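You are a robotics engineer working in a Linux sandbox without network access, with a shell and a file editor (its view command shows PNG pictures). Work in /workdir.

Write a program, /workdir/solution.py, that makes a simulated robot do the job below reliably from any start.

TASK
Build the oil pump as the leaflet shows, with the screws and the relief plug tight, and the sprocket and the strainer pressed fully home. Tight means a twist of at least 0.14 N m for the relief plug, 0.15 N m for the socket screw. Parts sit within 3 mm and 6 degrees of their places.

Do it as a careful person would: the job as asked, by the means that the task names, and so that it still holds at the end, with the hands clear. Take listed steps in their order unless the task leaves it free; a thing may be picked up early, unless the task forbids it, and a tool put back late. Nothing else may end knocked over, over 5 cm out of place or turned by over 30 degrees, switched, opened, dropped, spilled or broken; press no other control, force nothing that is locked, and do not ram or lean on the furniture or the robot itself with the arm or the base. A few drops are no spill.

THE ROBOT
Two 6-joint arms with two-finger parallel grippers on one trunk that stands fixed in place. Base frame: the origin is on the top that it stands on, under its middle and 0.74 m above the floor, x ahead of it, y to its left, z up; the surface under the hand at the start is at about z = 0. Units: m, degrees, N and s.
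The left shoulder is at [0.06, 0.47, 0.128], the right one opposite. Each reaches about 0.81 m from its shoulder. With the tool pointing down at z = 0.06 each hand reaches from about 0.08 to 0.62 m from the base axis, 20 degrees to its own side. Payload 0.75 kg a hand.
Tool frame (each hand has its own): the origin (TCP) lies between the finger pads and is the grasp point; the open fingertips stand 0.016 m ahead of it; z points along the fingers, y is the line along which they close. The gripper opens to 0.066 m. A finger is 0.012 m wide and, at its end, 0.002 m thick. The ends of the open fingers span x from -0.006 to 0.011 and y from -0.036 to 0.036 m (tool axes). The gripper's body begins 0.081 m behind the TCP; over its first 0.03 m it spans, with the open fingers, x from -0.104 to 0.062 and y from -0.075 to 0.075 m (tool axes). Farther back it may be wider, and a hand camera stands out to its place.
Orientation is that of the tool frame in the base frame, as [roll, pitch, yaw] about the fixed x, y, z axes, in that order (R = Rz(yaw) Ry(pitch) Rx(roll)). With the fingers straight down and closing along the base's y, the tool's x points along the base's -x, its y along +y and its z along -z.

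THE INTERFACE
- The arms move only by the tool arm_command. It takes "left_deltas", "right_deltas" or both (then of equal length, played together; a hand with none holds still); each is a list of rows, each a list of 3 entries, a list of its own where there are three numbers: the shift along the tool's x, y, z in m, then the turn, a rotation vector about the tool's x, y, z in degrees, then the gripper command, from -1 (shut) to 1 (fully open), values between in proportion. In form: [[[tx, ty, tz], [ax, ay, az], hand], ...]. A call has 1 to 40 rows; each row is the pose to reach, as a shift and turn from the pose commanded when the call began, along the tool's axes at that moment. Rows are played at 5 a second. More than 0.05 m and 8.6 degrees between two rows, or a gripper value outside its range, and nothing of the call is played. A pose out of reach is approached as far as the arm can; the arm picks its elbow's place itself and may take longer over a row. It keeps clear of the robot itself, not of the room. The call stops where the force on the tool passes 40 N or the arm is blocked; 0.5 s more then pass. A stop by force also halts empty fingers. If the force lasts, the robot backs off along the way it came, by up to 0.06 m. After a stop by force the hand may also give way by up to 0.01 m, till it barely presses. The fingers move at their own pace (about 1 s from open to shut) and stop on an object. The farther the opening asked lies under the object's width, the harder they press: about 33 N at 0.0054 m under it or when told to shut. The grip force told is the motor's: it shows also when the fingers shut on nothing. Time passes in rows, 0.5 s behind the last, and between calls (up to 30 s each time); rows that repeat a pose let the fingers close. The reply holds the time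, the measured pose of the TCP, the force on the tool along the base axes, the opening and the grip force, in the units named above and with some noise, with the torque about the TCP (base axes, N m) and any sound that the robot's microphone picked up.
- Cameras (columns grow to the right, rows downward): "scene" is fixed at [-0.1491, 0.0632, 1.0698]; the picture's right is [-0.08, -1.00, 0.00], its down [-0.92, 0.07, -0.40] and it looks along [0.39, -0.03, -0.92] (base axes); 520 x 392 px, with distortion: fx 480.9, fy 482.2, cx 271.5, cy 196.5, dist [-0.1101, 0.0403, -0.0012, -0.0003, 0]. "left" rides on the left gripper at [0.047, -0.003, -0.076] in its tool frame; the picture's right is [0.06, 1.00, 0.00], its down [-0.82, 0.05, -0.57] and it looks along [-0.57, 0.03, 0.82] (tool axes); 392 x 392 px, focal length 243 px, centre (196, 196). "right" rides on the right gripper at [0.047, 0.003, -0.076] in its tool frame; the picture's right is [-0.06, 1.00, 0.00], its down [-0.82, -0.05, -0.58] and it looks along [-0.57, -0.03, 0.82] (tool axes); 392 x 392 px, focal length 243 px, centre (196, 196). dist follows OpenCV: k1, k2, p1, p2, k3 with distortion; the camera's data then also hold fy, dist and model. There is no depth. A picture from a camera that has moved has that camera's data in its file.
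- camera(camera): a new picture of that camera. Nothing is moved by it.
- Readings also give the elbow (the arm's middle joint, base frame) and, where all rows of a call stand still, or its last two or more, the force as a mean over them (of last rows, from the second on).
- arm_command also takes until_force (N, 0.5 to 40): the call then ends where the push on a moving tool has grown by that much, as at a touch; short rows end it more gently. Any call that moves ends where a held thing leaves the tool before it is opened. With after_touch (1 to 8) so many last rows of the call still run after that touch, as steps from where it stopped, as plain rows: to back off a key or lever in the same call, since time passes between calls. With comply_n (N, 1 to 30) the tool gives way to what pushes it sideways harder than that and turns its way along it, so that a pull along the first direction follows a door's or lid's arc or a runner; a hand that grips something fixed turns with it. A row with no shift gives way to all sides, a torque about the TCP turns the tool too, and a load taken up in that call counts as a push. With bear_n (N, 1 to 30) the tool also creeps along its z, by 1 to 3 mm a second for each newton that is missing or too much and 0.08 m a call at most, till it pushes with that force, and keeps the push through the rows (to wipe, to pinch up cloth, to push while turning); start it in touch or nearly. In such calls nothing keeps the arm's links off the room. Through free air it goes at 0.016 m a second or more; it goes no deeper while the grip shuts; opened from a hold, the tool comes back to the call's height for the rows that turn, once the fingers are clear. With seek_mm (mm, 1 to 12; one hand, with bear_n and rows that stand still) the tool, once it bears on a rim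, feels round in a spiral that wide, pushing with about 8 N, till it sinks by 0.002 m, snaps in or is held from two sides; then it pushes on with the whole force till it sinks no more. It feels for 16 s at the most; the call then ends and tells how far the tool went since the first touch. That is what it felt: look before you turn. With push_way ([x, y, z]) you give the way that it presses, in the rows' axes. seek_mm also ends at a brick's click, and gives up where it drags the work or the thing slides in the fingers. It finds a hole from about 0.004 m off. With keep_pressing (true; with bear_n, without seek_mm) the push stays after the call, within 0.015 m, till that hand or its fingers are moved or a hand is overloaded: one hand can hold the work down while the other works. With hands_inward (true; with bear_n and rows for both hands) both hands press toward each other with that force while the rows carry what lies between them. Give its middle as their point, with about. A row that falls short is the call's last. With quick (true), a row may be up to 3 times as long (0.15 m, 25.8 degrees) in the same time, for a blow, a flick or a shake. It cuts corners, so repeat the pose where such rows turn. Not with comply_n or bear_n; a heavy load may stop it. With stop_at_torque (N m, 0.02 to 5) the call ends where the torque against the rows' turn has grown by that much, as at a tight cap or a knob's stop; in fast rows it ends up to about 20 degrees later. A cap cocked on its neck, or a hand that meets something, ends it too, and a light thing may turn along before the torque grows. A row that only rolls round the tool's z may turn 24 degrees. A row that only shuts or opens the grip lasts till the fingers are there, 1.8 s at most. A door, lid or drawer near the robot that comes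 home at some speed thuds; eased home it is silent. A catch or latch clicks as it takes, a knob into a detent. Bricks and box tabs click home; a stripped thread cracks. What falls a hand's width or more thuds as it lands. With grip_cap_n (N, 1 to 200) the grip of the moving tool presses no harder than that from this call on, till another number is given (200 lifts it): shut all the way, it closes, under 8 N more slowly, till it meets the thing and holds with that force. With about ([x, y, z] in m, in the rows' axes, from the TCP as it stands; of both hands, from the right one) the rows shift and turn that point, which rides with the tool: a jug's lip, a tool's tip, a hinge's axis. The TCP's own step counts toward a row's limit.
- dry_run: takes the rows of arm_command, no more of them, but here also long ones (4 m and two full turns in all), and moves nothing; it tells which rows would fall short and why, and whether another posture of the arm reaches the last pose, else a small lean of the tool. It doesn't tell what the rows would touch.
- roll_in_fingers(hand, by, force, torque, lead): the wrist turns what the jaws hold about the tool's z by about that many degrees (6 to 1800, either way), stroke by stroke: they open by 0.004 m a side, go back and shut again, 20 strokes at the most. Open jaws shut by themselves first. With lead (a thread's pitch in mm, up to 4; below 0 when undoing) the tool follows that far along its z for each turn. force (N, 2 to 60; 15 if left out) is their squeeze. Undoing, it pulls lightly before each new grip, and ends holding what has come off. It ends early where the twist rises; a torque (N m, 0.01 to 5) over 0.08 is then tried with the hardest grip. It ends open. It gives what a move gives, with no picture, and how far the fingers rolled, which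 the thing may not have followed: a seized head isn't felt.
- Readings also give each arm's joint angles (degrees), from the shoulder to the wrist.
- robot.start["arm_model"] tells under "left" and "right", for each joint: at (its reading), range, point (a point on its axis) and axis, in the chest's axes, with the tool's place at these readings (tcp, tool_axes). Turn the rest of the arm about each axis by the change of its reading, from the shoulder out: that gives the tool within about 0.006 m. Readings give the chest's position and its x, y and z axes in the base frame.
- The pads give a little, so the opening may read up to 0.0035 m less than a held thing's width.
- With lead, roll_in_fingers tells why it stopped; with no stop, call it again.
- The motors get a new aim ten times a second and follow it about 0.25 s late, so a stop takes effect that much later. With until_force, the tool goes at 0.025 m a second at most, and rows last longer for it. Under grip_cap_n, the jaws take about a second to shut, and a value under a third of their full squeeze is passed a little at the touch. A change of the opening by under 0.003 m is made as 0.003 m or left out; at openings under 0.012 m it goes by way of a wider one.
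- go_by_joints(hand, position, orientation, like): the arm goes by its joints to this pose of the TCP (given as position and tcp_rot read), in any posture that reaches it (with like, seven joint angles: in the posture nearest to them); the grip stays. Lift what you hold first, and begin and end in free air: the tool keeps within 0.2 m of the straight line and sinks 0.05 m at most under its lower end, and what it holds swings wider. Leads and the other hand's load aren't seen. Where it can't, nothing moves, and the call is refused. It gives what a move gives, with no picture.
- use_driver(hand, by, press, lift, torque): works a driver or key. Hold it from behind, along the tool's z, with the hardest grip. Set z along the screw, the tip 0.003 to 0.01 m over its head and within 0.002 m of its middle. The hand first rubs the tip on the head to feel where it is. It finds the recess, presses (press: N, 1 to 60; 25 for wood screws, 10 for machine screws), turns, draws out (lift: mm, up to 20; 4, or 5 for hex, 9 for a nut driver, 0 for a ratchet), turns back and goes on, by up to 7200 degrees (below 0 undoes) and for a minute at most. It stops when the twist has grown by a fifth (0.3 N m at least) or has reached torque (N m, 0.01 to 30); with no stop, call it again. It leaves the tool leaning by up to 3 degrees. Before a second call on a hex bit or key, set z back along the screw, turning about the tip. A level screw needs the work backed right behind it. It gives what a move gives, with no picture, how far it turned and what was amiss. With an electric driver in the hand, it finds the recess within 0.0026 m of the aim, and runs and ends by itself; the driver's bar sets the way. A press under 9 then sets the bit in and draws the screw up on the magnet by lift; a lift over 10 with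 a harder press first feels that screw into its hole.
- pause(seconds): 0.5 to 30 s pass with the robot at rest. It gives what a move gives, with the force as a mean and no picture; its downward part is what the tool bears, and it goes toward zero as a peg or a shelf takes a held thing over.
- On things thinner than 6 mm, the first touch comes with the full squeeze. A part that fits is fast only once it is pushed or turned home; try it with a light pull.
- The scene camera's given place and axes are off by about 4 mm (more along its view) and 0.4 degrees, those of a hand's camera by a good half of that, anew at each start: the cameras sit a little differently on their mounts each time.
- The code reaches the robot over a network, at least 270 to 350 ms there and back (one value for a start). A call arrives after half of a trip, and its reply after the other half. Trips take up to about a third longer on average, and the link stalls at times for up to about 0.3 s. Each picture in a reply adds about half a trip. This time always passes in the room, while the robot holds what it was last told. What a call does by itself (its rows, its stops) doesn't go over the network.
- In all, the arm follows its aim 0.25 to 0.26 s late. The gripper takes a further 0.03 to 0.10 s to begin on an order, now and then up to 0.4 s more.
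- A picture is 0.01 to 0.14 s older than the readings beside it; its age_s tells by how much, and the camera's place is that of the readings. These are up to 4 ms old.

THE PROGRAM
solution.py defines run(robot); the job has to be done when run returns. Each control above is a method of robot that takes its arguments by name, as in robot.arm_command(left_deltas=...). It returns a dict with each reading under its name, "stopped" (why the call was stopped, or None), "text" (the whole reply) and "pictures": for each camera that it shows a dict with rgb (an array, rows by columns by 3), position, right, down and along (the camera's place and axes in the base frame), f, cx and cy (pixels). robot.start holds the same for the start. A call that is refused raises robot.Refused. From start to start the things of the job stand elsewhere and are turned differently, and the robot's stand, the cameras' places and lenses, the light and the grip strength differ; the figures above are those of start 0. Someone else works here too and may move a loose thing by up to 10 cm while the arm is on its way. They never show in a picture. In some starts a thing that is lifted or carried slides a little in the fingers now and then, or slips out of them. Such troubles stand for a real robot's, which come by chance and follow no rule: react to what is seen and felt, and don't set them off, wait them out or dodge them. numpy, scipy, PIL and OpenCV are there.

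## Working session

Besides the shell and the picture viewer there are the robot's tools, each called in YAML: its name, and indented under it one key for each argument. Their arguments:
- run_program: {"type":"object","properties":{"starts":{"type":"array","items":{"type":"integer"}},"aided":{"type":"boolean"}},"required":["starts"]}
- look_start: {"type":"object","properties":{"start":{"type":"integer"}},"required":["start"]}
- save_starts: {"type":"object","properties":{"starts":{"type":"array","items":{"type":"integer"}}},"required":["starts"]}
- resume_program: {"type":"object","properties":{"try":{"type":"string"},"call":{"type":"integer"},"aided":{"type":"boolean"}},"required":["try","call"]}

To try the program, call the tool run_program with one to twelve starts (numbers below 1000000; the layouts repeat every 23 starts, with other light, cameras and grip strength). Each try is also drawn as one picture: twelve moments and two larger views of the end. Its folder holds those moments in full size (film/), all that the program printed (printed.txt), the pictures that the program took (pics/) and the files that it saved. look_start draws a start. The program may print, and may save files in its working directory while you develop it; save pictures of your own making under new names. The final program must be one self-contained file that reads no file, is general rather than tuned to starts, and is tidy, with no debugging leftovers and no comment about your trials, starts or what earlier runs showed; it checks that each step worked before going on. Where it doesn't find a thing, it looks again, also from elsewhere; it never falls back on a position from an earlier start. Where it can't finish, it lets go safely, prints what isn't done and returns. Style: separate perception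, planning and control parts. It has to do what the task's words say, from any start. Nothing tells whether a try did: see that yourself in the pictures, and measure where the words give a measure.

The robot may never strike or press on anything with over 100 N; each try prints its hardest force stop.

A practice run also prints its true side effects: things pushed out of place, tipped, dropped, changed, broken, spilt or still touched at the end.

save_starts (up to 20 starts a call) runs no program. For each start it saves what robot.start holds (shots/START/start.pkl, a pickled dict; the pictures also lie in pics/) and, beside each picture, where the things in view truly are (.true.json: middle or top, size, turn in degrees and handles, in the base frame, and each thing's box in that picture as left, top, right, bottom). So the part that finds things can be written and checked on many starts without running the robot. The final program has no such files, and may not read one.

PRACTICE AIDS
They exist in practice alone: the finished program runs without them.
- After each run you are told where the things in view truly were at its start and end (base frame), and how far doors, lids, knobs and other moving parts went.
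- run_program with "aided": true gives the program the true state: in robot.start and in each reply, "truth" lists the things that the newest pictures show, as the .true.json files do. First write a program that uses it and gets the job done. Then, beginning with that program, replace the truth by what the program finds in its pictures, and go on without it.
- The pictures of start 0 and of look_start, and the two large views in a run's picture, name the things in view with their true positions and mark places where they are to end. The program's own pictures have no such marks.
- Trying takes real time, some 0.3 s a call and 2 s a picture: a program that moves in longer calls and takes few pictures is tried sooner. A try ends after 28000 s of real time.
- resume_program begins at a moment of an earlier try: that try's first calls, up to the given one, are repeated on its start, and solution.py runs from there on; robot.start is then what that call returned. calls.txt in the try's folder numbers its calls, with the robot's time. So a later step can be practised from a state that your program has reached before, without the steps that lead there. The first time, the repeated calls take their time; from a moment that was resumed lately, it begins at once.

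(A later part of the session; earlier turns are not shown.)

View /workdir/tmp/a.png

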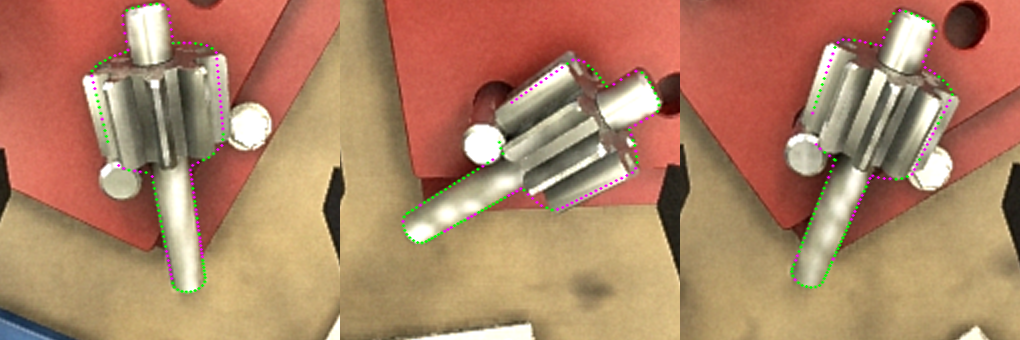

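```bash
cd /workdir && ls && wc -l src/* && cat dev/build.sh
```

```text
__pycache__
dev
old
pics
runs
shots
solution.py
src
start0
tmp
    14 src/00_head.py
   139 src/10_geom.py
   175 src/20_shape.py
   174 src/30_things.py
    78 src/35_parts.py
    88 src/40_view.py
   234 src/45_fit.py
    53 src/55_bench.py
   104 src/56_search.py
    48 src/57_overview.py
    75 src/60_chain.py
    63 src/62_calibration.py
   249 src/65_arm.py
    47 src/67_eye.py
   237 src/70_planner.py
   421 src/80_hand.py
   214 src/90_job.py
  2413 total
#!/bin/bash
# build.sh -> final program (without #DEV lines); build.sh a b -> src + dev/rec.py + dev/a.py + dev/b.py
cd /workdir
if [ -n "$1" ]; then cat src/*.py dev/rec.py > solution.py; for f in "$@"; do cat dev/$f.py >> solution.py; done
else cat src/*.py | grep -v '#DEV$' > solution.py; fi
python -m py_compile solution.py && wc -l solution.py
```

```bash
cd /workdir && cat src/70_planner*
```

```text
# ---------------------------------------------------------------------------------------------------------
# Planning: grasps and routes that keep clear of everything
# ---------------------------------------------------------------------------------------------------------

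SPARE_OPENING = 14.0


@dataclass
class Plan:
    """How to hold a part, and either its turn against the body as it is fitted or its tilt as it is set down."""

    cost: float
    hold: np.ndarray = None
    width: float = 0.0
    spare: float = SPARE_OPENING
    turn: float = None
    tilt: float = 0.0

    def __lt__(self, other):
        return self.cost < other.cost


class Planner:
    """Chooses how one arm holds things and which way it goes."""

    PITCHES = (0, -14, 14, -24, 24, -33, 33)

    def __init__(self, arm, bench):
        self.arm, self.bench = arm, bench

    def room(self, *without):
        return Room([t for t in self.bench.obstacles() if t not in without])

    def beside_shoulder(self, radius, bearing, height):
        """An upright pose at a bearing from the shoulder, counted outward from straight ahead."""
        shoulder = self.arm.chain.points[1]
        bearing *= np.sign(shoulder[1])
        return pose(shoulder * (1, 1, 0) + radius * heading(bearing) + UP * height, pointing_down(bearing))

    def bearing_of(self, point):
        outward = point - self.arm.chain.points[1]
        return np.degrees(np.arctan2(outward[1], outward[0]))

    def joints_at(self, tool):
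        """Joint readings for a true pose."""
        joints = self.arm.chain.reach(tool, ease=0)
        joints = None if joints is None else self.arm.calibration.joints_for(tool, joints)
        if joints is None or not self.arm.chain.allows(joints, 1):
            raise Trouble(f"the {self.arm.side} arm can't reach")
        return joints

    def cost(self, room, tool, points, rise=50.0, margin=1.5):
        """How awkward it is to come down to this pose from so high over it; infinite if it can't be done."""
        joints = self.arm.chain.reach(tool)
        if joints is None or abs(joints[5]) > 160 or self.arm.chain.reach(shifted(tool, UP * rise)) is None:
            return np.inf
        gaps = room.gaps(apply(tool, points), margin + 0.1 * (16 - points[:, 2]).clip(0, 110))
        if tool[2, 2] > -0.93:
            gaps = np.r_[gaps, room.gaps(self.arm.chain.forearm(joints), np.full(5, 50.0)) - 0.45]
        if gaps.min() < 0.3:
            return np.inf
        stretch, bent = max(0, 55 - joints[2]) / 25, max(0, 45 - joints[4]) / 15
        return 4 * np.sum(np.maximum(0, 1.6 - gaps) ** 2) + stretch ** 2 + bent ** 2 + (joints[5] / 200) ** 4

    def best(self, room, tools, opening, rise=50.0):
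        """The cost and the index of the least awkward of these poses."""
        points = gripper_points(opening)
        costs = [self.cost(room, tool, points, rise) for tool in tools]
        return min(costs), int(np.argmin(costs))

    def distrust(self, part, hold):
        """A cost for holds like those that have failed with this arm."""
        return sum(3.0 for side, failed in part.failed_holds
                   if side == self.arm.side and np.linalg.norm(difference(hold, failed)[3:]) < 20)

    @staticmethod
    def holds(point, pitch, period=0):
        """Poses of the tool all round a part's axis, leaning from it by the pitch, with the fingertips at a point."""
        axes = [pointing_down(yaw, pitch) for yaw in np.arange(90, 450, period or 15)]
        return [pose(point - R @ FINGERTIP, R) for R in axes]

    def fitting(self, part):
        """The best plan for taking an upright part straight to its place."""
        room, bench, plans = self.room(part), self.bench, [Plan(np.inf)]
        fitting, height = bench.fitting_turn(part), max(part.let_go, BODY_TOP + 2 - part.hold[2])
        points = gripper_points(part.width + SPARE_OPENING)
        for pitch in self.PITCHES:
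            leaning = (abs(pitch) / 14) ** 2 * (4 if part.push else 1) + (pitch > 0)
            if leaning > min(plans).cost:
                break
            holds = self.holds(part.hold, pitch, part.grasp_period)
            picks = np.array([self.cost(room, part.pose @ hold, points) + self.distrust(part, hold) for hold in holds])
            for index in np.argsort(picks)[:2 if part.period else 1]:
                if np.isfinite(picks[index]):
                    turns = fitting + np.arange(0, 360, part.period or 15)
                    tools = [bench.place_of(part, height, turn) @ holds[index] for turn in turns]
                    cost, best = self.best(room, tools, part.width + 6, part.mouths[0] + 25 - height)
                    plans.append(Plan(leaning + picks[index] + cost, holds[index], part.width, turn=turns[best]))
        return min(plans)

    def kinds_of_hold(self, part):
        """Sets of holds with their width: for each lean against the part's axis, and by the ends of one that lies."""
        if tilt_of(part.pose) < 30:
            return [(self.holds(part.hold, pitch, part.grasp_period), part.width) for pitch in self.PITCHES + (-45, 45)]
        kinds = [(self.holds(part.waist, pitch), part.width) for pitch in range(-169, 181, 13)]
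        if part.height < 50:
            kinds.append(([hold @ flat_pose(0, 0, 0, turn) for hold in self.holds(part.middle, 90) for turn in (90, -90)],
                          part.height))
        return [([hold @ pose(UP * depth) for hold in holds for depth in (5, 3, 1)], width) for holds, width in kinds]

    def picks(self, part):
        """The best plan of each kind for taking a part as it lies; the fingertips may graze what it lies on."""
        room, level = self.room(part), 0.4 if tilt_of(part.pose) < 30 else 0.2
        for holds, width in self.kinds_of_hold(part):
            plans = [Plan(np.inf)]
            for spare, risk in ((SPARE_OPENING, 0), (6, 3)):
                points = gripper_points(width + spare)
                for hold in holds if min(plans).cost > risk + 3 else ():
                    tool = shifted(part.pose @ hold, UP * 1.5)
                    if tool[2, 2] < -0.55 and abs(tool[2, 1]) < level:
                        shallow = 0.2 * (apply(tool, FINGERTIP) - apply(part.pose, part.waist))[2] + 1
                        cost = risk + 2 * (1 + tool[2, 2]) + min(max(shallow, 0), 1.5) + self.distrust(part, hold)
                        plans.append(Plan(cost + self.cost(room, tool, points, margin=0.6), hold, width, spare))
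            yield min(plans)

    def rescue(self, part):
        """The best plan for setting a part down on a free spot: upright if that can be done, else so that it can next."""
        picks, tilt, plans = sorted(self.picks(part)), tilt_of(part.pose), [Plan(np.inf)]
        settled = tilt < 30 or np.abs(np.array(part.rests) - tilt).min() < 3
        goals = [(0, 0.0), (180, 0.0)][:1 + part.reversible] if settled else []
        for goal, detour in goals + [(rest, 12.0) for rest in part.rests[1:2] if rest < 180]:
            for pick in picks:
                if pick.cost + detour < min(plans).cost:
                    cost = self.free_spot(part, inverse(pick.hold), pick.width, goal)[0]
                    plans.append(replace(pick, cost=pick.cost + detour + cost, tilt=goal))
        return min(plans)

    def free_spots(self, room, radius):
        """Points of the bench within easy reach with so much room round them."""
        ring = np.c_[np.vstack([arc(0, 0, r, count=24) for r in (0, radius / 2, radius)]), np.full(72, 2.5)]
        spots = [self.beside_shoulder(*place, 0)[:3, 3] for place in itertools.product((230, 290, 350), range(-105, 1, 15))]
        return [spot_at for spot_at in spots if room.gaps(spot_at + ring, np.ones(72)).min() > 1]

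    def free_spot(self, part, grasp, width, tilt):
        """The cost and the tool's pose for setting a held part down on the bench, at a tilt, clear of everything."""
        room, options, points = self.room(part), [(np.inf, None)], gripper_points(width + SPARE_OPENING)
        across = grasp[int(abs(grasp[1, 2]) < 0.7)]
        spin = flat_pose(0, 0, 0, 90 - np.degrees(np.arctan2(across[1], across[0])))
        rests = [resting(part.shape, lean, turn) @ spin for lean in {tilt, -tilt % 360} for turn in range(0, 360, 30)]
        rests = [rest for rest in rests if (rest @ inverse(grasp))[2, 2] < -0.55]
        rightings = [inverse(spin) @ hold for hold in self.holds(part.waist, 52)[6::12]] if tilt % 180 else []
        for spot_at in self.free_spots(room, 35 + np.abs(apply(rests[0], part.shape.corners())[:, :2]).max()) if rests else []:
            away = np.linalg.norm(spot_at - self.bench.body.pose[:3, 3]) / 150
            for rest in (shifted(rest, spot_at + 2 * UP) for rest in rests):
                cost = away + self.cost(room, rest @ inverse(grasp), points, margin=0.6)
                if rightings and np.isfinite(cost):
                    cost += min(self.cost(room, rest @ hold, points, margin=0.6) for hold in rightings)
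                options.append((cost, shifted(rest, -2 * UP) @ inverse(grasp)))
        return min(options, key=lambda option: option[0])

    def upright_over(self, point, opening, *without):
        """The least awkward pose with the fingertips straight down at a point."""
        tools = [pose(point + FINGERTIP, pointing_down(yaw)) for yaw in range(0, 360, 15)]
        return tools[self.best(self.room(*without), tools, opening)[1]]

    def stroke(self, part, point, opening):
        """The upright pose from which the wrist can turn farthest round a part, and how far that is."""
        chain, room, points = self.arm.chain, self.room(part), gripper_points(opening)
        middle = next((T for T in (pose(point + FINGERTIP, pointing_down(yaw)) for yaw in (0, 120)) if chain.reach(T) is not None), None)
        if middle is None:
            raise Trouble(f"the {self.arm.side} arm can't reach the {part.name}")
        angles = np.arange(-165, 166, 5) - chain.reach(middle) @ chain.clockwise
        tools = [middle @ flat_pose(0, 0, 0, angle) for angle in angles]
        margins = 0.8 + 0.0003 * (16 - points[:, 2]).clip(0, 130) ** 2
        free = [room.gaps(apply(tool, points), margins).min() > 1 for tool in tools]
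        log("    stroke", "".join(".#"[not f] for f in free))  #DEV
        runs = [list(run) for is_free, run in itertools.groupby(range(len(free)), free.__getitem__) if is_free]
        longest = max(runs, key=len, default=[0])
        return tools[longest[0]], angles[longest[-1]] - angles[longest[0]]

    def view(self, point, mount, distance, yaw):
        """A pose from which the camera shows a point from this distance, facing about the given way."""
        room, points, options = self.room(), gripper_points(Arm.FULL_OPENING), []
        for turn, pitch in itertools.product((0, 20, -20, 40, -40, 65, -65, 90, -90, 120, -120, 150, -150), (0, 12, -12, 24, -24, -36)):
            camera = pose(R=pointing_down(yaw + turn, pitch)) @ mount
            tool = pose(point - unit(camera[:3, :3] @ (0, -0.15, 1)) * distance - camera[:3, 3], pointing_down(yaw + turn, pitch))
            options.append((self.cost(room, tool, points, 10, 25) + (turn / 40) ** 2 + (pitch / 20) ** 2, tool))
        cost, tool = min(options, key=lambda option: option[0])
        return tool if np.isfinite(cost) else None

    def column(self, tool, joints):
        """Heights and joint readings straight up from a true pose, as far as the arm reaches."""
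        column = [(tool[2, 3], joints)]
        for height in np.arange(tool[2, 3] + 22, 300, 22):
            joints = self.arm.calibration.joints_for(shifted(tool, UP * (height - tool[2, 3])), joints)
            if joints is None or joints[2] < 28 or not self.arm.chain.allows(joints):
                break
            column.append((height, joints))
        return column

    def drawn_in(self, joints, radius, level):
        """The joint readings with the tool no farther out from the shoulder than the radius, and at least so high."""
        chain = self.arm.chain
        tool = chain.place(joints)[0]
        outward = (tool[:3, 3] - chain.points[1]) * (1, 1, 0)
        shift = unit(outward) * min(0, radius - np.linalg.norm(outward)) + UP * max(0, level - tool[2, 3])
        near = chain.solve(shifted(tool, shift), joints)
        return joints if near is None or not chain.allows(near) else near

    def route(self, goal, load):
        """Legs of joint readings to a true pose: up, across and down, with the points of a load in the tool's frame."""
        arm, room, last, options = self.arm, self.room(), self.joints_at(goal), []
        points = np.vstack([gripper_points(arm.FULL_OPENING)[::3], load])
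        columns = self.column(arm.tool(), arm.joints), self.column(goal, last)
        for level, radius in itertools.product((0, 110, 150, 190, 230, 280), (None, 400, 300)):
            rising, sinking = ([q for k, (z, q) in enumerate(column) if k == 0 or z < level + 11] for column in columns)
            across = [self.drawn_in(q[-1], radius, level) for q in (rising, sinking) if radius] + sinking[-1:]
            options.append((self.least_gap(room, rising[-1:] + across, points), [rising[1:], across, sinking[-2::-1]]))
            if options[-1][0] >= 1:
                break
        gap, legs = max(options, key=lambda option: option[0])
        log("    route", len(options), round(gap, 2))  #DEV
        if gap < 0.3:
            raise Trouble(f"the {arm.side} arm finds no free way")
        return [leg for leg in legs if leg]

    def least_gap(self, room, path, points):
        """The least gap on a way through the joints, in multiples of what is wanted."""
        least, chain = np.inf, self.arm.chain
        margins = np.r_[np.where(points[:, 2] > -60, 16.0, 22.0), [55.0] * 5]
        for here, there in zip(path, path[1:]):
            for joints in np.linspace(here, there, int(np.abs((there - here) * (1, 1, 1, 0.4, 0.5, 0.3)).max() / 2.5) + 2):
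                gripper = apply(self.arm.calibration.predict(joints)[0], points)
                least = min(least, room.gaps(np.vstack([gripper, chain.forearm(joints)]), margins, 20).min())
        return least
```

```bash
cd /workdir && cat src/80_hand*
```

```text
# ---------------------------------------------------------------------------------------------------------
# Control: what one hand can do
# ---------------------------------------------------------------------------------------------------------

class Hand:
    """One arm with its camera, and the part that it holds."""

    def __init__(self, robot, side, bench):
        self.arm, self.bench, self.side = Arm(robot, side), bench, side
        self.eye, self.planner = Eye(robot, self.arm), Planner(self.arm, bench)
        self.held = self.grasp = self.plan = None

    def look(self, *loose, without=None):
        """Finds where the hand truly is, and where the given things are."""
        self.check_hold()
        view, bench = self.eye.shoot(), self.bench
        things = [t for t in bench.landmarks() if t not in loose and t is not without] + list(loose)
        blockers = [bench.key] + [p for p in bench.standing() if p not in things]
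        if self.held:
            blockers.append(Thing("held", self.held.shape, self.arm.tool() @ self.grasp))
        before = self.arm.tool()  #DEV
        fit = self.eye.fix(view, things, loose, blockers)
        dev_look(self, fit, before, things, loose)  #DEV
        return view, fit

    def grips(self, width):
        return abs(self.arm.opening - width) < 4

    def check_hold(self):
        if self.held and not self.grips(self.plan.width):
            raise Trouble(f"the {self.held.name} has slipped out of the fingers")

    def travel(self, goal, opening=None):
        if opening:
            self.arm.asked_opening = min(opening, Arm.FULL_OPENING)
        load = apply(self.grasp, self.held.shape.corners()[::3]) if self.held else np.zeros((0, 3))
        self.arm.follow(*self.planner.route(goal, load))

    def go_to_see(self, point, distance, yaw):
        """Brings the camera before a point; tells whether there is a way to."""
        viewpoint = self.planner.view(point, self.eye.mount, distance, yaw)
        if viewpoint is not None:
            self.travel(viewpoint, Arm.FULL_OPENING)
        return viewpoint is not None

    def rise(self, height, stride=12.0, free=True):
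        self.arm.move(shifted(self.arm.tool(), UP * height), stride, free)

    def back_off(self):
        """Gets clear after a trouble, and notes a part that is gone from the fingers."""
        arm, part = self.arm, self.held
        arm.relax()
        if not (part and self.grips(self.plan.width)) and arm.asked_opening == 0:
            arm.grip(arm.opening + 8)
        tool = arm.tool()
        way_up = [joints for z, joints in self.planner.column(tool, arm.joints) if z < min(tool[2, 3] + 90, 200)]
        if part and arm.asked_opening:
            self.lose()
        if way_up[1:]:
            arm.follow(way_up[1:], stride=8.0, free=False)

    def lose(self):
        """Notes where a part that has left the fingers is to be expected."""
        part, bench = self.held, self.bench
        self.let_go(LOST)
        foot = apply(inverse(bench.place_of(part, part.mouths[0])), part.pose[:3, 3])
        if np.hypot(*foot[:2]) < 2 and foot[2] < 0:
            self.note_placed(part)
        else:
            part.pose = flat_pose(*apply(part.pose, part.middle)[:2])

    # Finding parts

    def scan(self, part, around, reach):
        """Looks for an upright part near a place, and notes the others that show; tells whether it is there."""
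        view, bench = self.look()[0], self.bench
        camera, area = self.eye.camera()[0], around[:2] + np.outer((-1, 1), (reach, reach))
        seen = False
        for other in bench.loose():
            found = spot(view, camera, other.shape, area, other.symmetry, bench.fixtures(), 3)
            dev_scan(other, found, other is part)  #DEV
            if found and found[0][0] > (0.45 if other is part else 0.65):
                other.pose = nearest_look_alike(found[0][1], other.pose, other.symmetry)
                seen |= other is part
        return seen

    def sight(self, search, point, distance, turns):
        for turn in turns:
            if self.go_to_see(point, distance, self.planner.bearing_of(point) + turn):
                search.add(self.look()[0], self.eye.camera()[0])
        return len(search.plain_views)

    def hunt(self, part, around):
        """Looks round a place for a part that may lie any way, then closely at what may be it; tells whether it is."""
        search, before = Search(self.bench, part), part.pose
        rough = search.poses_near(around, 150, 2.2) if self.sight(search, around, 230, (0,)) else []
        middles = np.array([apply(T, part.middle) for score, T in rough if score > 0.4]).reshape(-1, 3)
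        for index in best_apart(middles, -np.arange(len(middles)), 25, 2):
            search, part.pose = Search(self.bench, part), rough[index][1]
            if self.sight(search, middles[index], 150, (-50, 50, 0)) > 1:
                score, T = search.poses_near(middles[index], 24, 1.5, leaning=True)[0]
                dev_hunt(self, part, search, rough[index], score, T)  #DEV
                if score > 0.55:
                    part.pose, part.where = T, ASTRAY
                    return True
        part.pose = before
        return False

    def refine(self, part):
        """Looks again at an upright part that is about to be taken; tells whether it is still there."""
        part.information = information_of([4, 4, 0.2, 0.1, 0.1, 3])
        fit = self.look(part)[1]
        if fit and fit.share(part) > 0.4:
            part.pose = fit.pose_of(part)
        return fit and fit.share(part) > 0.4

    # Taking parts and putting them down

    @staticmethod
    def overhang(T, part, tool):
        """How far a part at this pose reaches up over the fingertips."""
        return apply(T, part.shape.corners())[:, 2].max() - apply(tool, FINGERTIP)[2]

    def pick(self, part, plan):
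        """Takes a part as planned; gives False if it isn't where it was."""
        arm, planned, hold = self.arm, part.pose, plan.hold
        over = self.overhang(part.pose, part, part.pose @ hold)
        self.travel(shifted(part.pose @ hold, UP * (over + 40)), plan.width + plan.spare)
        if part.where != LOOSE:
            self.look()
        elif not self.scan(part, part.pose[:3, 3], 110) or np.abs(difference(part.pose, planned)).max() > 12:
            return False
        arm.move(shifted(part.pose @ hold, UP * (over + 4)))
        if part.where not in (LOOSE, ASTRAY) or tilt_of(part.pose) > 3:
            self.look()
        elif not self.refine(part) and part.where == LOOSE:
            return False
        if arm.line_up(shifted(part.pose @ hold, UP * over), FINGERTIP, (1, 7), 2.0, 2.0) > 4:
            raise Trouble(f"the fingers don't get over the {part.name}")
        arm.move(shifted(part.pose @ hold, UP * 0.3), 6.0, free=part.where != ASTRAY)
        if arm.line_up(part.pose @ hold, FINGERTIP, (-0.7, 0.9 if plan.turn is not None else 2.5), 0.7, 1.0, 5) > 3:
            raise Trouble(f"the fingers don't get round the {part.name}")
        self.close_on(part, plan)
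        return True

    def close_on(self, part, plan):
        """Shuts the fingers on a part and lifts it clear."""
        arm = self.arm
        before = inverse(arm.tool()) @ part.pose  #DEV
        arm.grip(0, grip_cap_n=part.squeeze)
        log("  gripped", part.name, arm.opening, "moved", difference(inverse(arm.tool()) @ part.pose, before))  #DEV
        if not self.grips(plan.width):
            raise Trouble(f"the fingers have missed the {part.name}")
        self.grasp = inverse(arm.tool()) @ part.pose
        self.grasp[1, 3] -= apply(self.grasp, apply(plan.hold, FINGERTIP))[1]
        depth = part.mouths[0] - part.pose[2, 3] if part.where == STUCK else 0
        self.held, self.plan, part.where = part, plan, HELD
        arm.relax()
        self.expect_new_load()
        self.rise(16 + max(depth - 10, 0), 5.0, free=False)
        self.rise(25)
        dev_lifted(self)  #DEV

    def expect_new_load(self):
        self.arm.friction.expect_change(0.1)
        self.arm.calibration.expect_change()

    def let_go(self, where):
        part, self.held = self.held, None
        part.pose, part.where = self.arm.tool() @ self.grasp, where
        self.expect_new_load()

    def release(self, where, spare):
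        """Opens the fingers and rises clear of the part."""
        part = self.held
        self.check_hold()
        self.let_go(where)
        self.arm.grip(self.arm.opening + spare)
        self.rise(self.overhang(part.pose, part, self.arm.tool()) + 30, 8.0)

    def put_down(self):
        """Sets the held part down on a free spot of the bench."""
        part, arm, tilt = self.held, self.arm, self.plan.tilt
        cost, tool = self.planner.free_spot(part, self.grasp, self.plan.width, tilt)
        if not np.isfinite(cost):
            raise Trouble(f"there is no room to put the {part.name} down")
        self.travel(shifted(tool, UP * 25))
        self.look()
        arm.move(shifted(tool, UP * 7), 6.0)
        arm.line_up(tool, FINGERTIP, (5, 9), 2.0, 2.0, 3)
        arm.press_on(shifted(tool, -2 * UP), 1, apply(self.grasp, part.middle))
        dev_down(self, tool)  #DEV
        arm.ease()
        self.release(LOST if part.seat or tilt % 180 else LOOSE, SPARE_OPENING)
        part.pose = flat_pose(*apply(part.pose, part.middle)[:2], 0, yaw_of(part.pose))

    # Fitting a held part

    def check_grasp(self, view):
        """Refines the part's place in the fingers; a large part shows also whether it has slid down in them."""
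        part, options = self.held, []
        to_hold = lever(self.grasp[:3, :3] @ part.hold)
        information = to_hold.T @ information_of([0.6, 0.15, 0.4, 0.5, 0.7, 3.0 if part.period else 0.3]) @ to_hold
        for slide in (0, 2.5, 5, 7.5):
            thing = Thing(part.name, part.shape, self.grasp @ pose(-slide * UP))
            thing.information = information
            fit = Fit(view, self.eye.mount, [thing], None, [thing]).run((5, 4, 3, 2, 2) if slide else (8, 6, 4, 3, 2, 2))
            if not slide or fit.count() > 45:
                options.append((fit.count() - (6 + 2 * slide if slide else 0), fit, thing))
        _, fit, thing = max(options, key=lambda option: option[0])
        dev_grasp(self, fit, thing)  #DEV
        if fit.share() > 0.45 and fit.count() > 12:
            self.grasp = fit.pose_of(thing)

    def depth_under(self, height):
        return height - apply(inverse(self.bench.body.pose), (self.arm.tool() @ self.grasp)[:3, 3])[2]

    def tool_for(self, height):
        return self.bench.place_of(self.held, height, self.plan.turn) @ inverse(self.grasp)

    def insert(self):
        """Carries the held part to its place, brings it in and lets go."""
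        part = self.held
        self.arm.sounds.clear()
        self.travel(self.tool_for(part.mouths[0] + 25))
        self.check_grasp(self.look()[0])
        for mouth in part.mouths:
            self.enter(mouth)
        self.lower()
        self.release(PLACED, 7)
        self.note_placed(part)

    def note_placed(self, part):
        turn = self.bench.turn_of(part.pose)
        part.pose, part.where = self.bench.place_of(part, part.let_go if part.lead else part.home, turn), PLACED

    def enter(self, mouth):
        """Brings the part's foot in at a mouth, and past the chamfer if that is the shaft's."""
        arm, part = self.arm, self.held
        depth = min(4.2 if mouth == SHAFT_TOP else 2.2, mouth - part.let_go - 2.5)
        for attempt in range(4):
            if mouth == part.mouths[0] or attempt:
                arm.move(self.tool_for(mouth + 3), 6.0, free=not attempt)
            else:
                arm.sink(self.tool_for(mouth + 3))
            view = self.look()[0]
            if mouth == part.mouths[0]:
                self.check_grasp(view)
            if self.depth_under(mouth) < -12:
                break
            foot = apply(self.grasp, (*part.hold[:2], 0))
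            arm.line_up(self.tool_for(mouth), foot, (1.2, 3.5), 0.35, 0.5 if part.period else 3.0)
            arm.dip(foot, max(5.5, depth + 2.5) - self.depth_under(mouth))
            dev_depth(self, "dipped", mouth)  #DEV
            if abs(self.depth_under(mouth) - 0.3) > 0.9 and self.depth_under(mouth) < depth:
                arm.dip(foot, max(7.0, depth + 4) - self.depth_under(mouth))
                dev_depth(self, "dipped again", mouth)  #DEV
            if self.depth_under(mouth) < depth:
                arm.bear(6, seek=3)
                dev_depth(self, "sought", mouth)  #DEV
            if self.depth_under(mouth) >= depth:
                return
        raise Trouble(f"the {part.name} doesn't go in")

    def lower(self):
        """Takes a part that has entered down to where it is let go; a thread is set on with a light push."""
        arm, part = self.arm, self.held
        target, foot = self.tool_for(part.let_go), self.grasp[:3, 3]
        arm.sink(target)
        dev_depth(self, "lowered", part.let_go)  #DEV
        for force in (4, 8, 13, 18, 22) if part.push else (4, 8):
            if -self.depth_under(part.let_go) < (0.3 if part.push or part.lead else 1.5) or arm.has_heard("snap"):
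                break
            arm.press_on(target, force, foot)
            dev_depth(self, f"pressed {force}", part.let_go)  #DEV
        arm.ease()
        if self.depth_under(part.mouths[-1] - 3 if part.push else part.let_go + 7.5) < 0:
            raise Trouble(f"the {part.name} sticks")

    # Checking a part in its place

    def measure(self, part):
        """How much higher than expected a part shows in its place, or None if it doesn't show; notes its turn."""
        view, bench, fits = self.look(without=part)[0], self.bench, []
        camera, others = self.eye.camera()[0], [t for t in bench.landmarks() if t is not part]
        for rise in np.arange(0, part.mouths[0] + 3 - part.pose[2, 3], 4):
            thing = Thing(part.name, part.shape, shifted(part.pose, UP * rise), (0.3, 0.3, 2.0, 0.3, 0.3, 4.0))
            fit = Fit(view, camera, [thing], None, [thing], others).run((5, 3, 2, 2))
            fits.append((fit.count() / max(fit.expected[part.name], 25), fit.pose_of(thing)))
        share, seen = max(fits, key=lambda item: item[0])
        log("  measured", part.name, [(round(s, 2), round(float(T[2, 3] - part.pose[2, 3]), 1)) for s, T in fits][:8], truth_of(part, seen))  #DEV
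        if share < 0.45:
            return None
        part.pose = flat_pose(*part.pose[:3, 3], yaw_of(seen))
        return seen[2, 3] - part.pose[2, 3]

    def press_home(self, part, rise):
        """Presses a part that stands too high by about the rise; gives how far above their end the fingertips stay."""
        arm, (opening, height) = self.arm, part.pressed_at
        point = apply(self.bench.place_of(part, height, self.bench.turn_of(part.pose)), (*part.hold[:2], 0))
        tool = self.planner.upright_over(point, opening, part)
        rise = max(part.home + part.height + rise - height, 0)
        self.travel(shifted(tool, UP * (rise + 30)))
        arm.grip(opening, grip_cap_n=200)
        self.look(without=part)
        arm.move(shifted(tool, UP * (rise + 8)), 6.0)
        arm.line_up(shifted(tool, UP * rise), FINGERTIP, (5, 9), 0.6, 3.0, 5)
        arm.sounds.clear()
        for force in [f for f in (6, 14, 22, 29) if f < part.push] + [part.push or 5]:
            arm.press_on(tool, force, FINGERTIP)
            log("  tips", force, difference(arm.tool(), tool), "F", arm.force, arm.has_heard("snap"))  #DEV
            if arm.has_heard("snap") or arm.tool()[2, 3] < tool[2, 3] - 3:
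                break
        left = arm.tool()[2, 3] - tool[2, 3]
        arm.ease()
        arm.move(shifted(tool, UP * (rise + 30)), 8.0)
        return left


class Turner:
    """Runs a threaded part down and tightens it with the fingers of one hand."""

    def __init__(self, hand, part, spare=4.5):
        self.hand, self.arm, self.bench, self.part = hand, hand.arm, hand.bench, part
        self.opening = part.width * (1.16 if part.grasp_period else 1) + spare
        self.first, self.room = hand.planner.stroke(part, self.grip_point(part.home), self.opening)

    def grip_point(self, height):
        return self.bench.place_of(self.part, max(height, self.part.home) + self.part.turned_at)[:3, 3]

    def stroke(self):
        """The tool's pose at the start of a stroke, with the fingers on flats if there are any, and its angle."""
        part, period = self.part, self.part.grasp_period
        start = pose(self.grip_point(part.pose[2, 3] - 0.5) + FINGERTIP, self.first[:3, :3])
        if not period:
            return start, self.room
        ahead = (yaw_of(start @ pose(R=pointing_down(0))) + 90 - yaw_of(part.pose) + 5) % period - 5
        return start @ flat_pose(0, 0, 0, ahead), (self.room - ahead) // period * period

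    def come_down(self, start):
        """Goes up clear of the head, turns back there, and comes down round it."""
        hand, arm = self.hand, self.arm
        arm.grip(self.opening)
        if arm.tool()[2, 3] < start[2, 3] + 10:
            hand.rise(start[2, 3] + 14 - arm.tool()[2, 3], 6.0, free=False)
        arm.follow([hand.planner.joints_at(shifted(start, UP * 13))])
        hand.look()
        arm.move(start, 6.0)

    def take_head(self, start, afresh):
        for _ in range(3):
            if afresh:
                self.come_down(start)
            if self.arm.line_up(start, FINGERTIP, (-0.5, 0.5), 0.7, 3.0, 5) < 2:
                self.arm.grip(0, grip_cap_n=200)
                if self.hand.grips(self.part.width):
                    return
            afresh = True
        raise Trouble(f"the fingers don't get hold of the {self.part.name}")

    def straighten(self):
        """Pinches the head from two sides and pushes it down, so that a part that leans finds its thread.

        Tells whether the head is there.
        """
        hand, arm, start = self.hand, self.arm, self.stroke()[0]
        hand.travel(shifted(start, UP * 45), self.opening)
        for angle in (0, self.part.grasp_period or 90, 0):
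            tool = start @ flat_pose(0, 0, 0, min(angle, self.room))
            self.come_down(tool)
            arm.grip(0, grip_cap_n=15)
            if there := hand.grips(self.part.width):
                arm.press(shifted(tool, -UP), 4, FINGERTIP)
                arm.ease()
            log("  pinched", arm.opening, difference(arm.tool(), tool))  #DEV
        arm.grip(self.opening)
        hand.rise(45)
        return there

    def wind_up(self, room):
        """Turns on in small steps till the part is well over tight; gives the twist that it has borne."""
        arm, twists, best, gripped = self.arm, [0.0], 0.0, self.arm.tool()
        for _ in range(int(min(room, 70) / 4.5)):
            walked = np.linalg.norm(difference(arm.tool(), gripped)[:2])
            if best > self.part.tight + 0.1 or walked > 4 or not arm.roll(4.5):
                break
            twists.append(arm.twist)
            best = max(best, np.mean(twists[-2:]))
        log("     wound", np.array(twists[1:]), "open", arm.opening, "walked", (inverse(arm.tool()) @ gripped)[:3, 3])  #DEV
        arm.relax()
        return best

    def run(self):
        """Gives the twist that the part is tightened with."""
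        hand, arm, part, twists = self.hand, self.arm, self.part, [0.0]
        hand.travel(shifted(self.stroke()[0], UP * 45), self.opening)
        hand.look()
        seated, afresh = part.pose[2, 3] <= part.home, True
        for _ in range(int(360 * ((part.pose[2, 3] - part.home) / part.lead + 3) / max(self.room - 60, 60)) + 6):
            start, span = self.stroke()
            self.take_head(start @ flat_pose(-2 * (seated and not part.grasp_period), 0), afresh)
            before = arm.joints @ arm.chain.clockwise
            if seated:
                twists.append(self.wind_up(span))
                seated, afresh = max(twists) > 0.12, True
            else:
                seated = afresh = not arm.roll(span, stop_at_torque=0.1)
            turned = arm.joints @ arm.chain.clockwise - before
            height = max(part.pose[2, 3] - turned / 360 * part.lead, part.home)
            part.pose = self.bench.place_of(part, height, self.bench.turn_of(part.pose) - turned)
            log("  stroke", turned, "open", arm.opening, "twist", arm.twist, "z", height)  #DEV
            arm.grip(self.opening)
            if max(twists) > part.tight + 0.1 - 0.012 * np.sum(np.array(twists) > 0.12) or len(twists) > 6:
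                break
            if not afresh:
                arm.roll(-turned)
                log("  back", arm.twist)  #DEV
        hand.rise(45)
        return max(twists)
```

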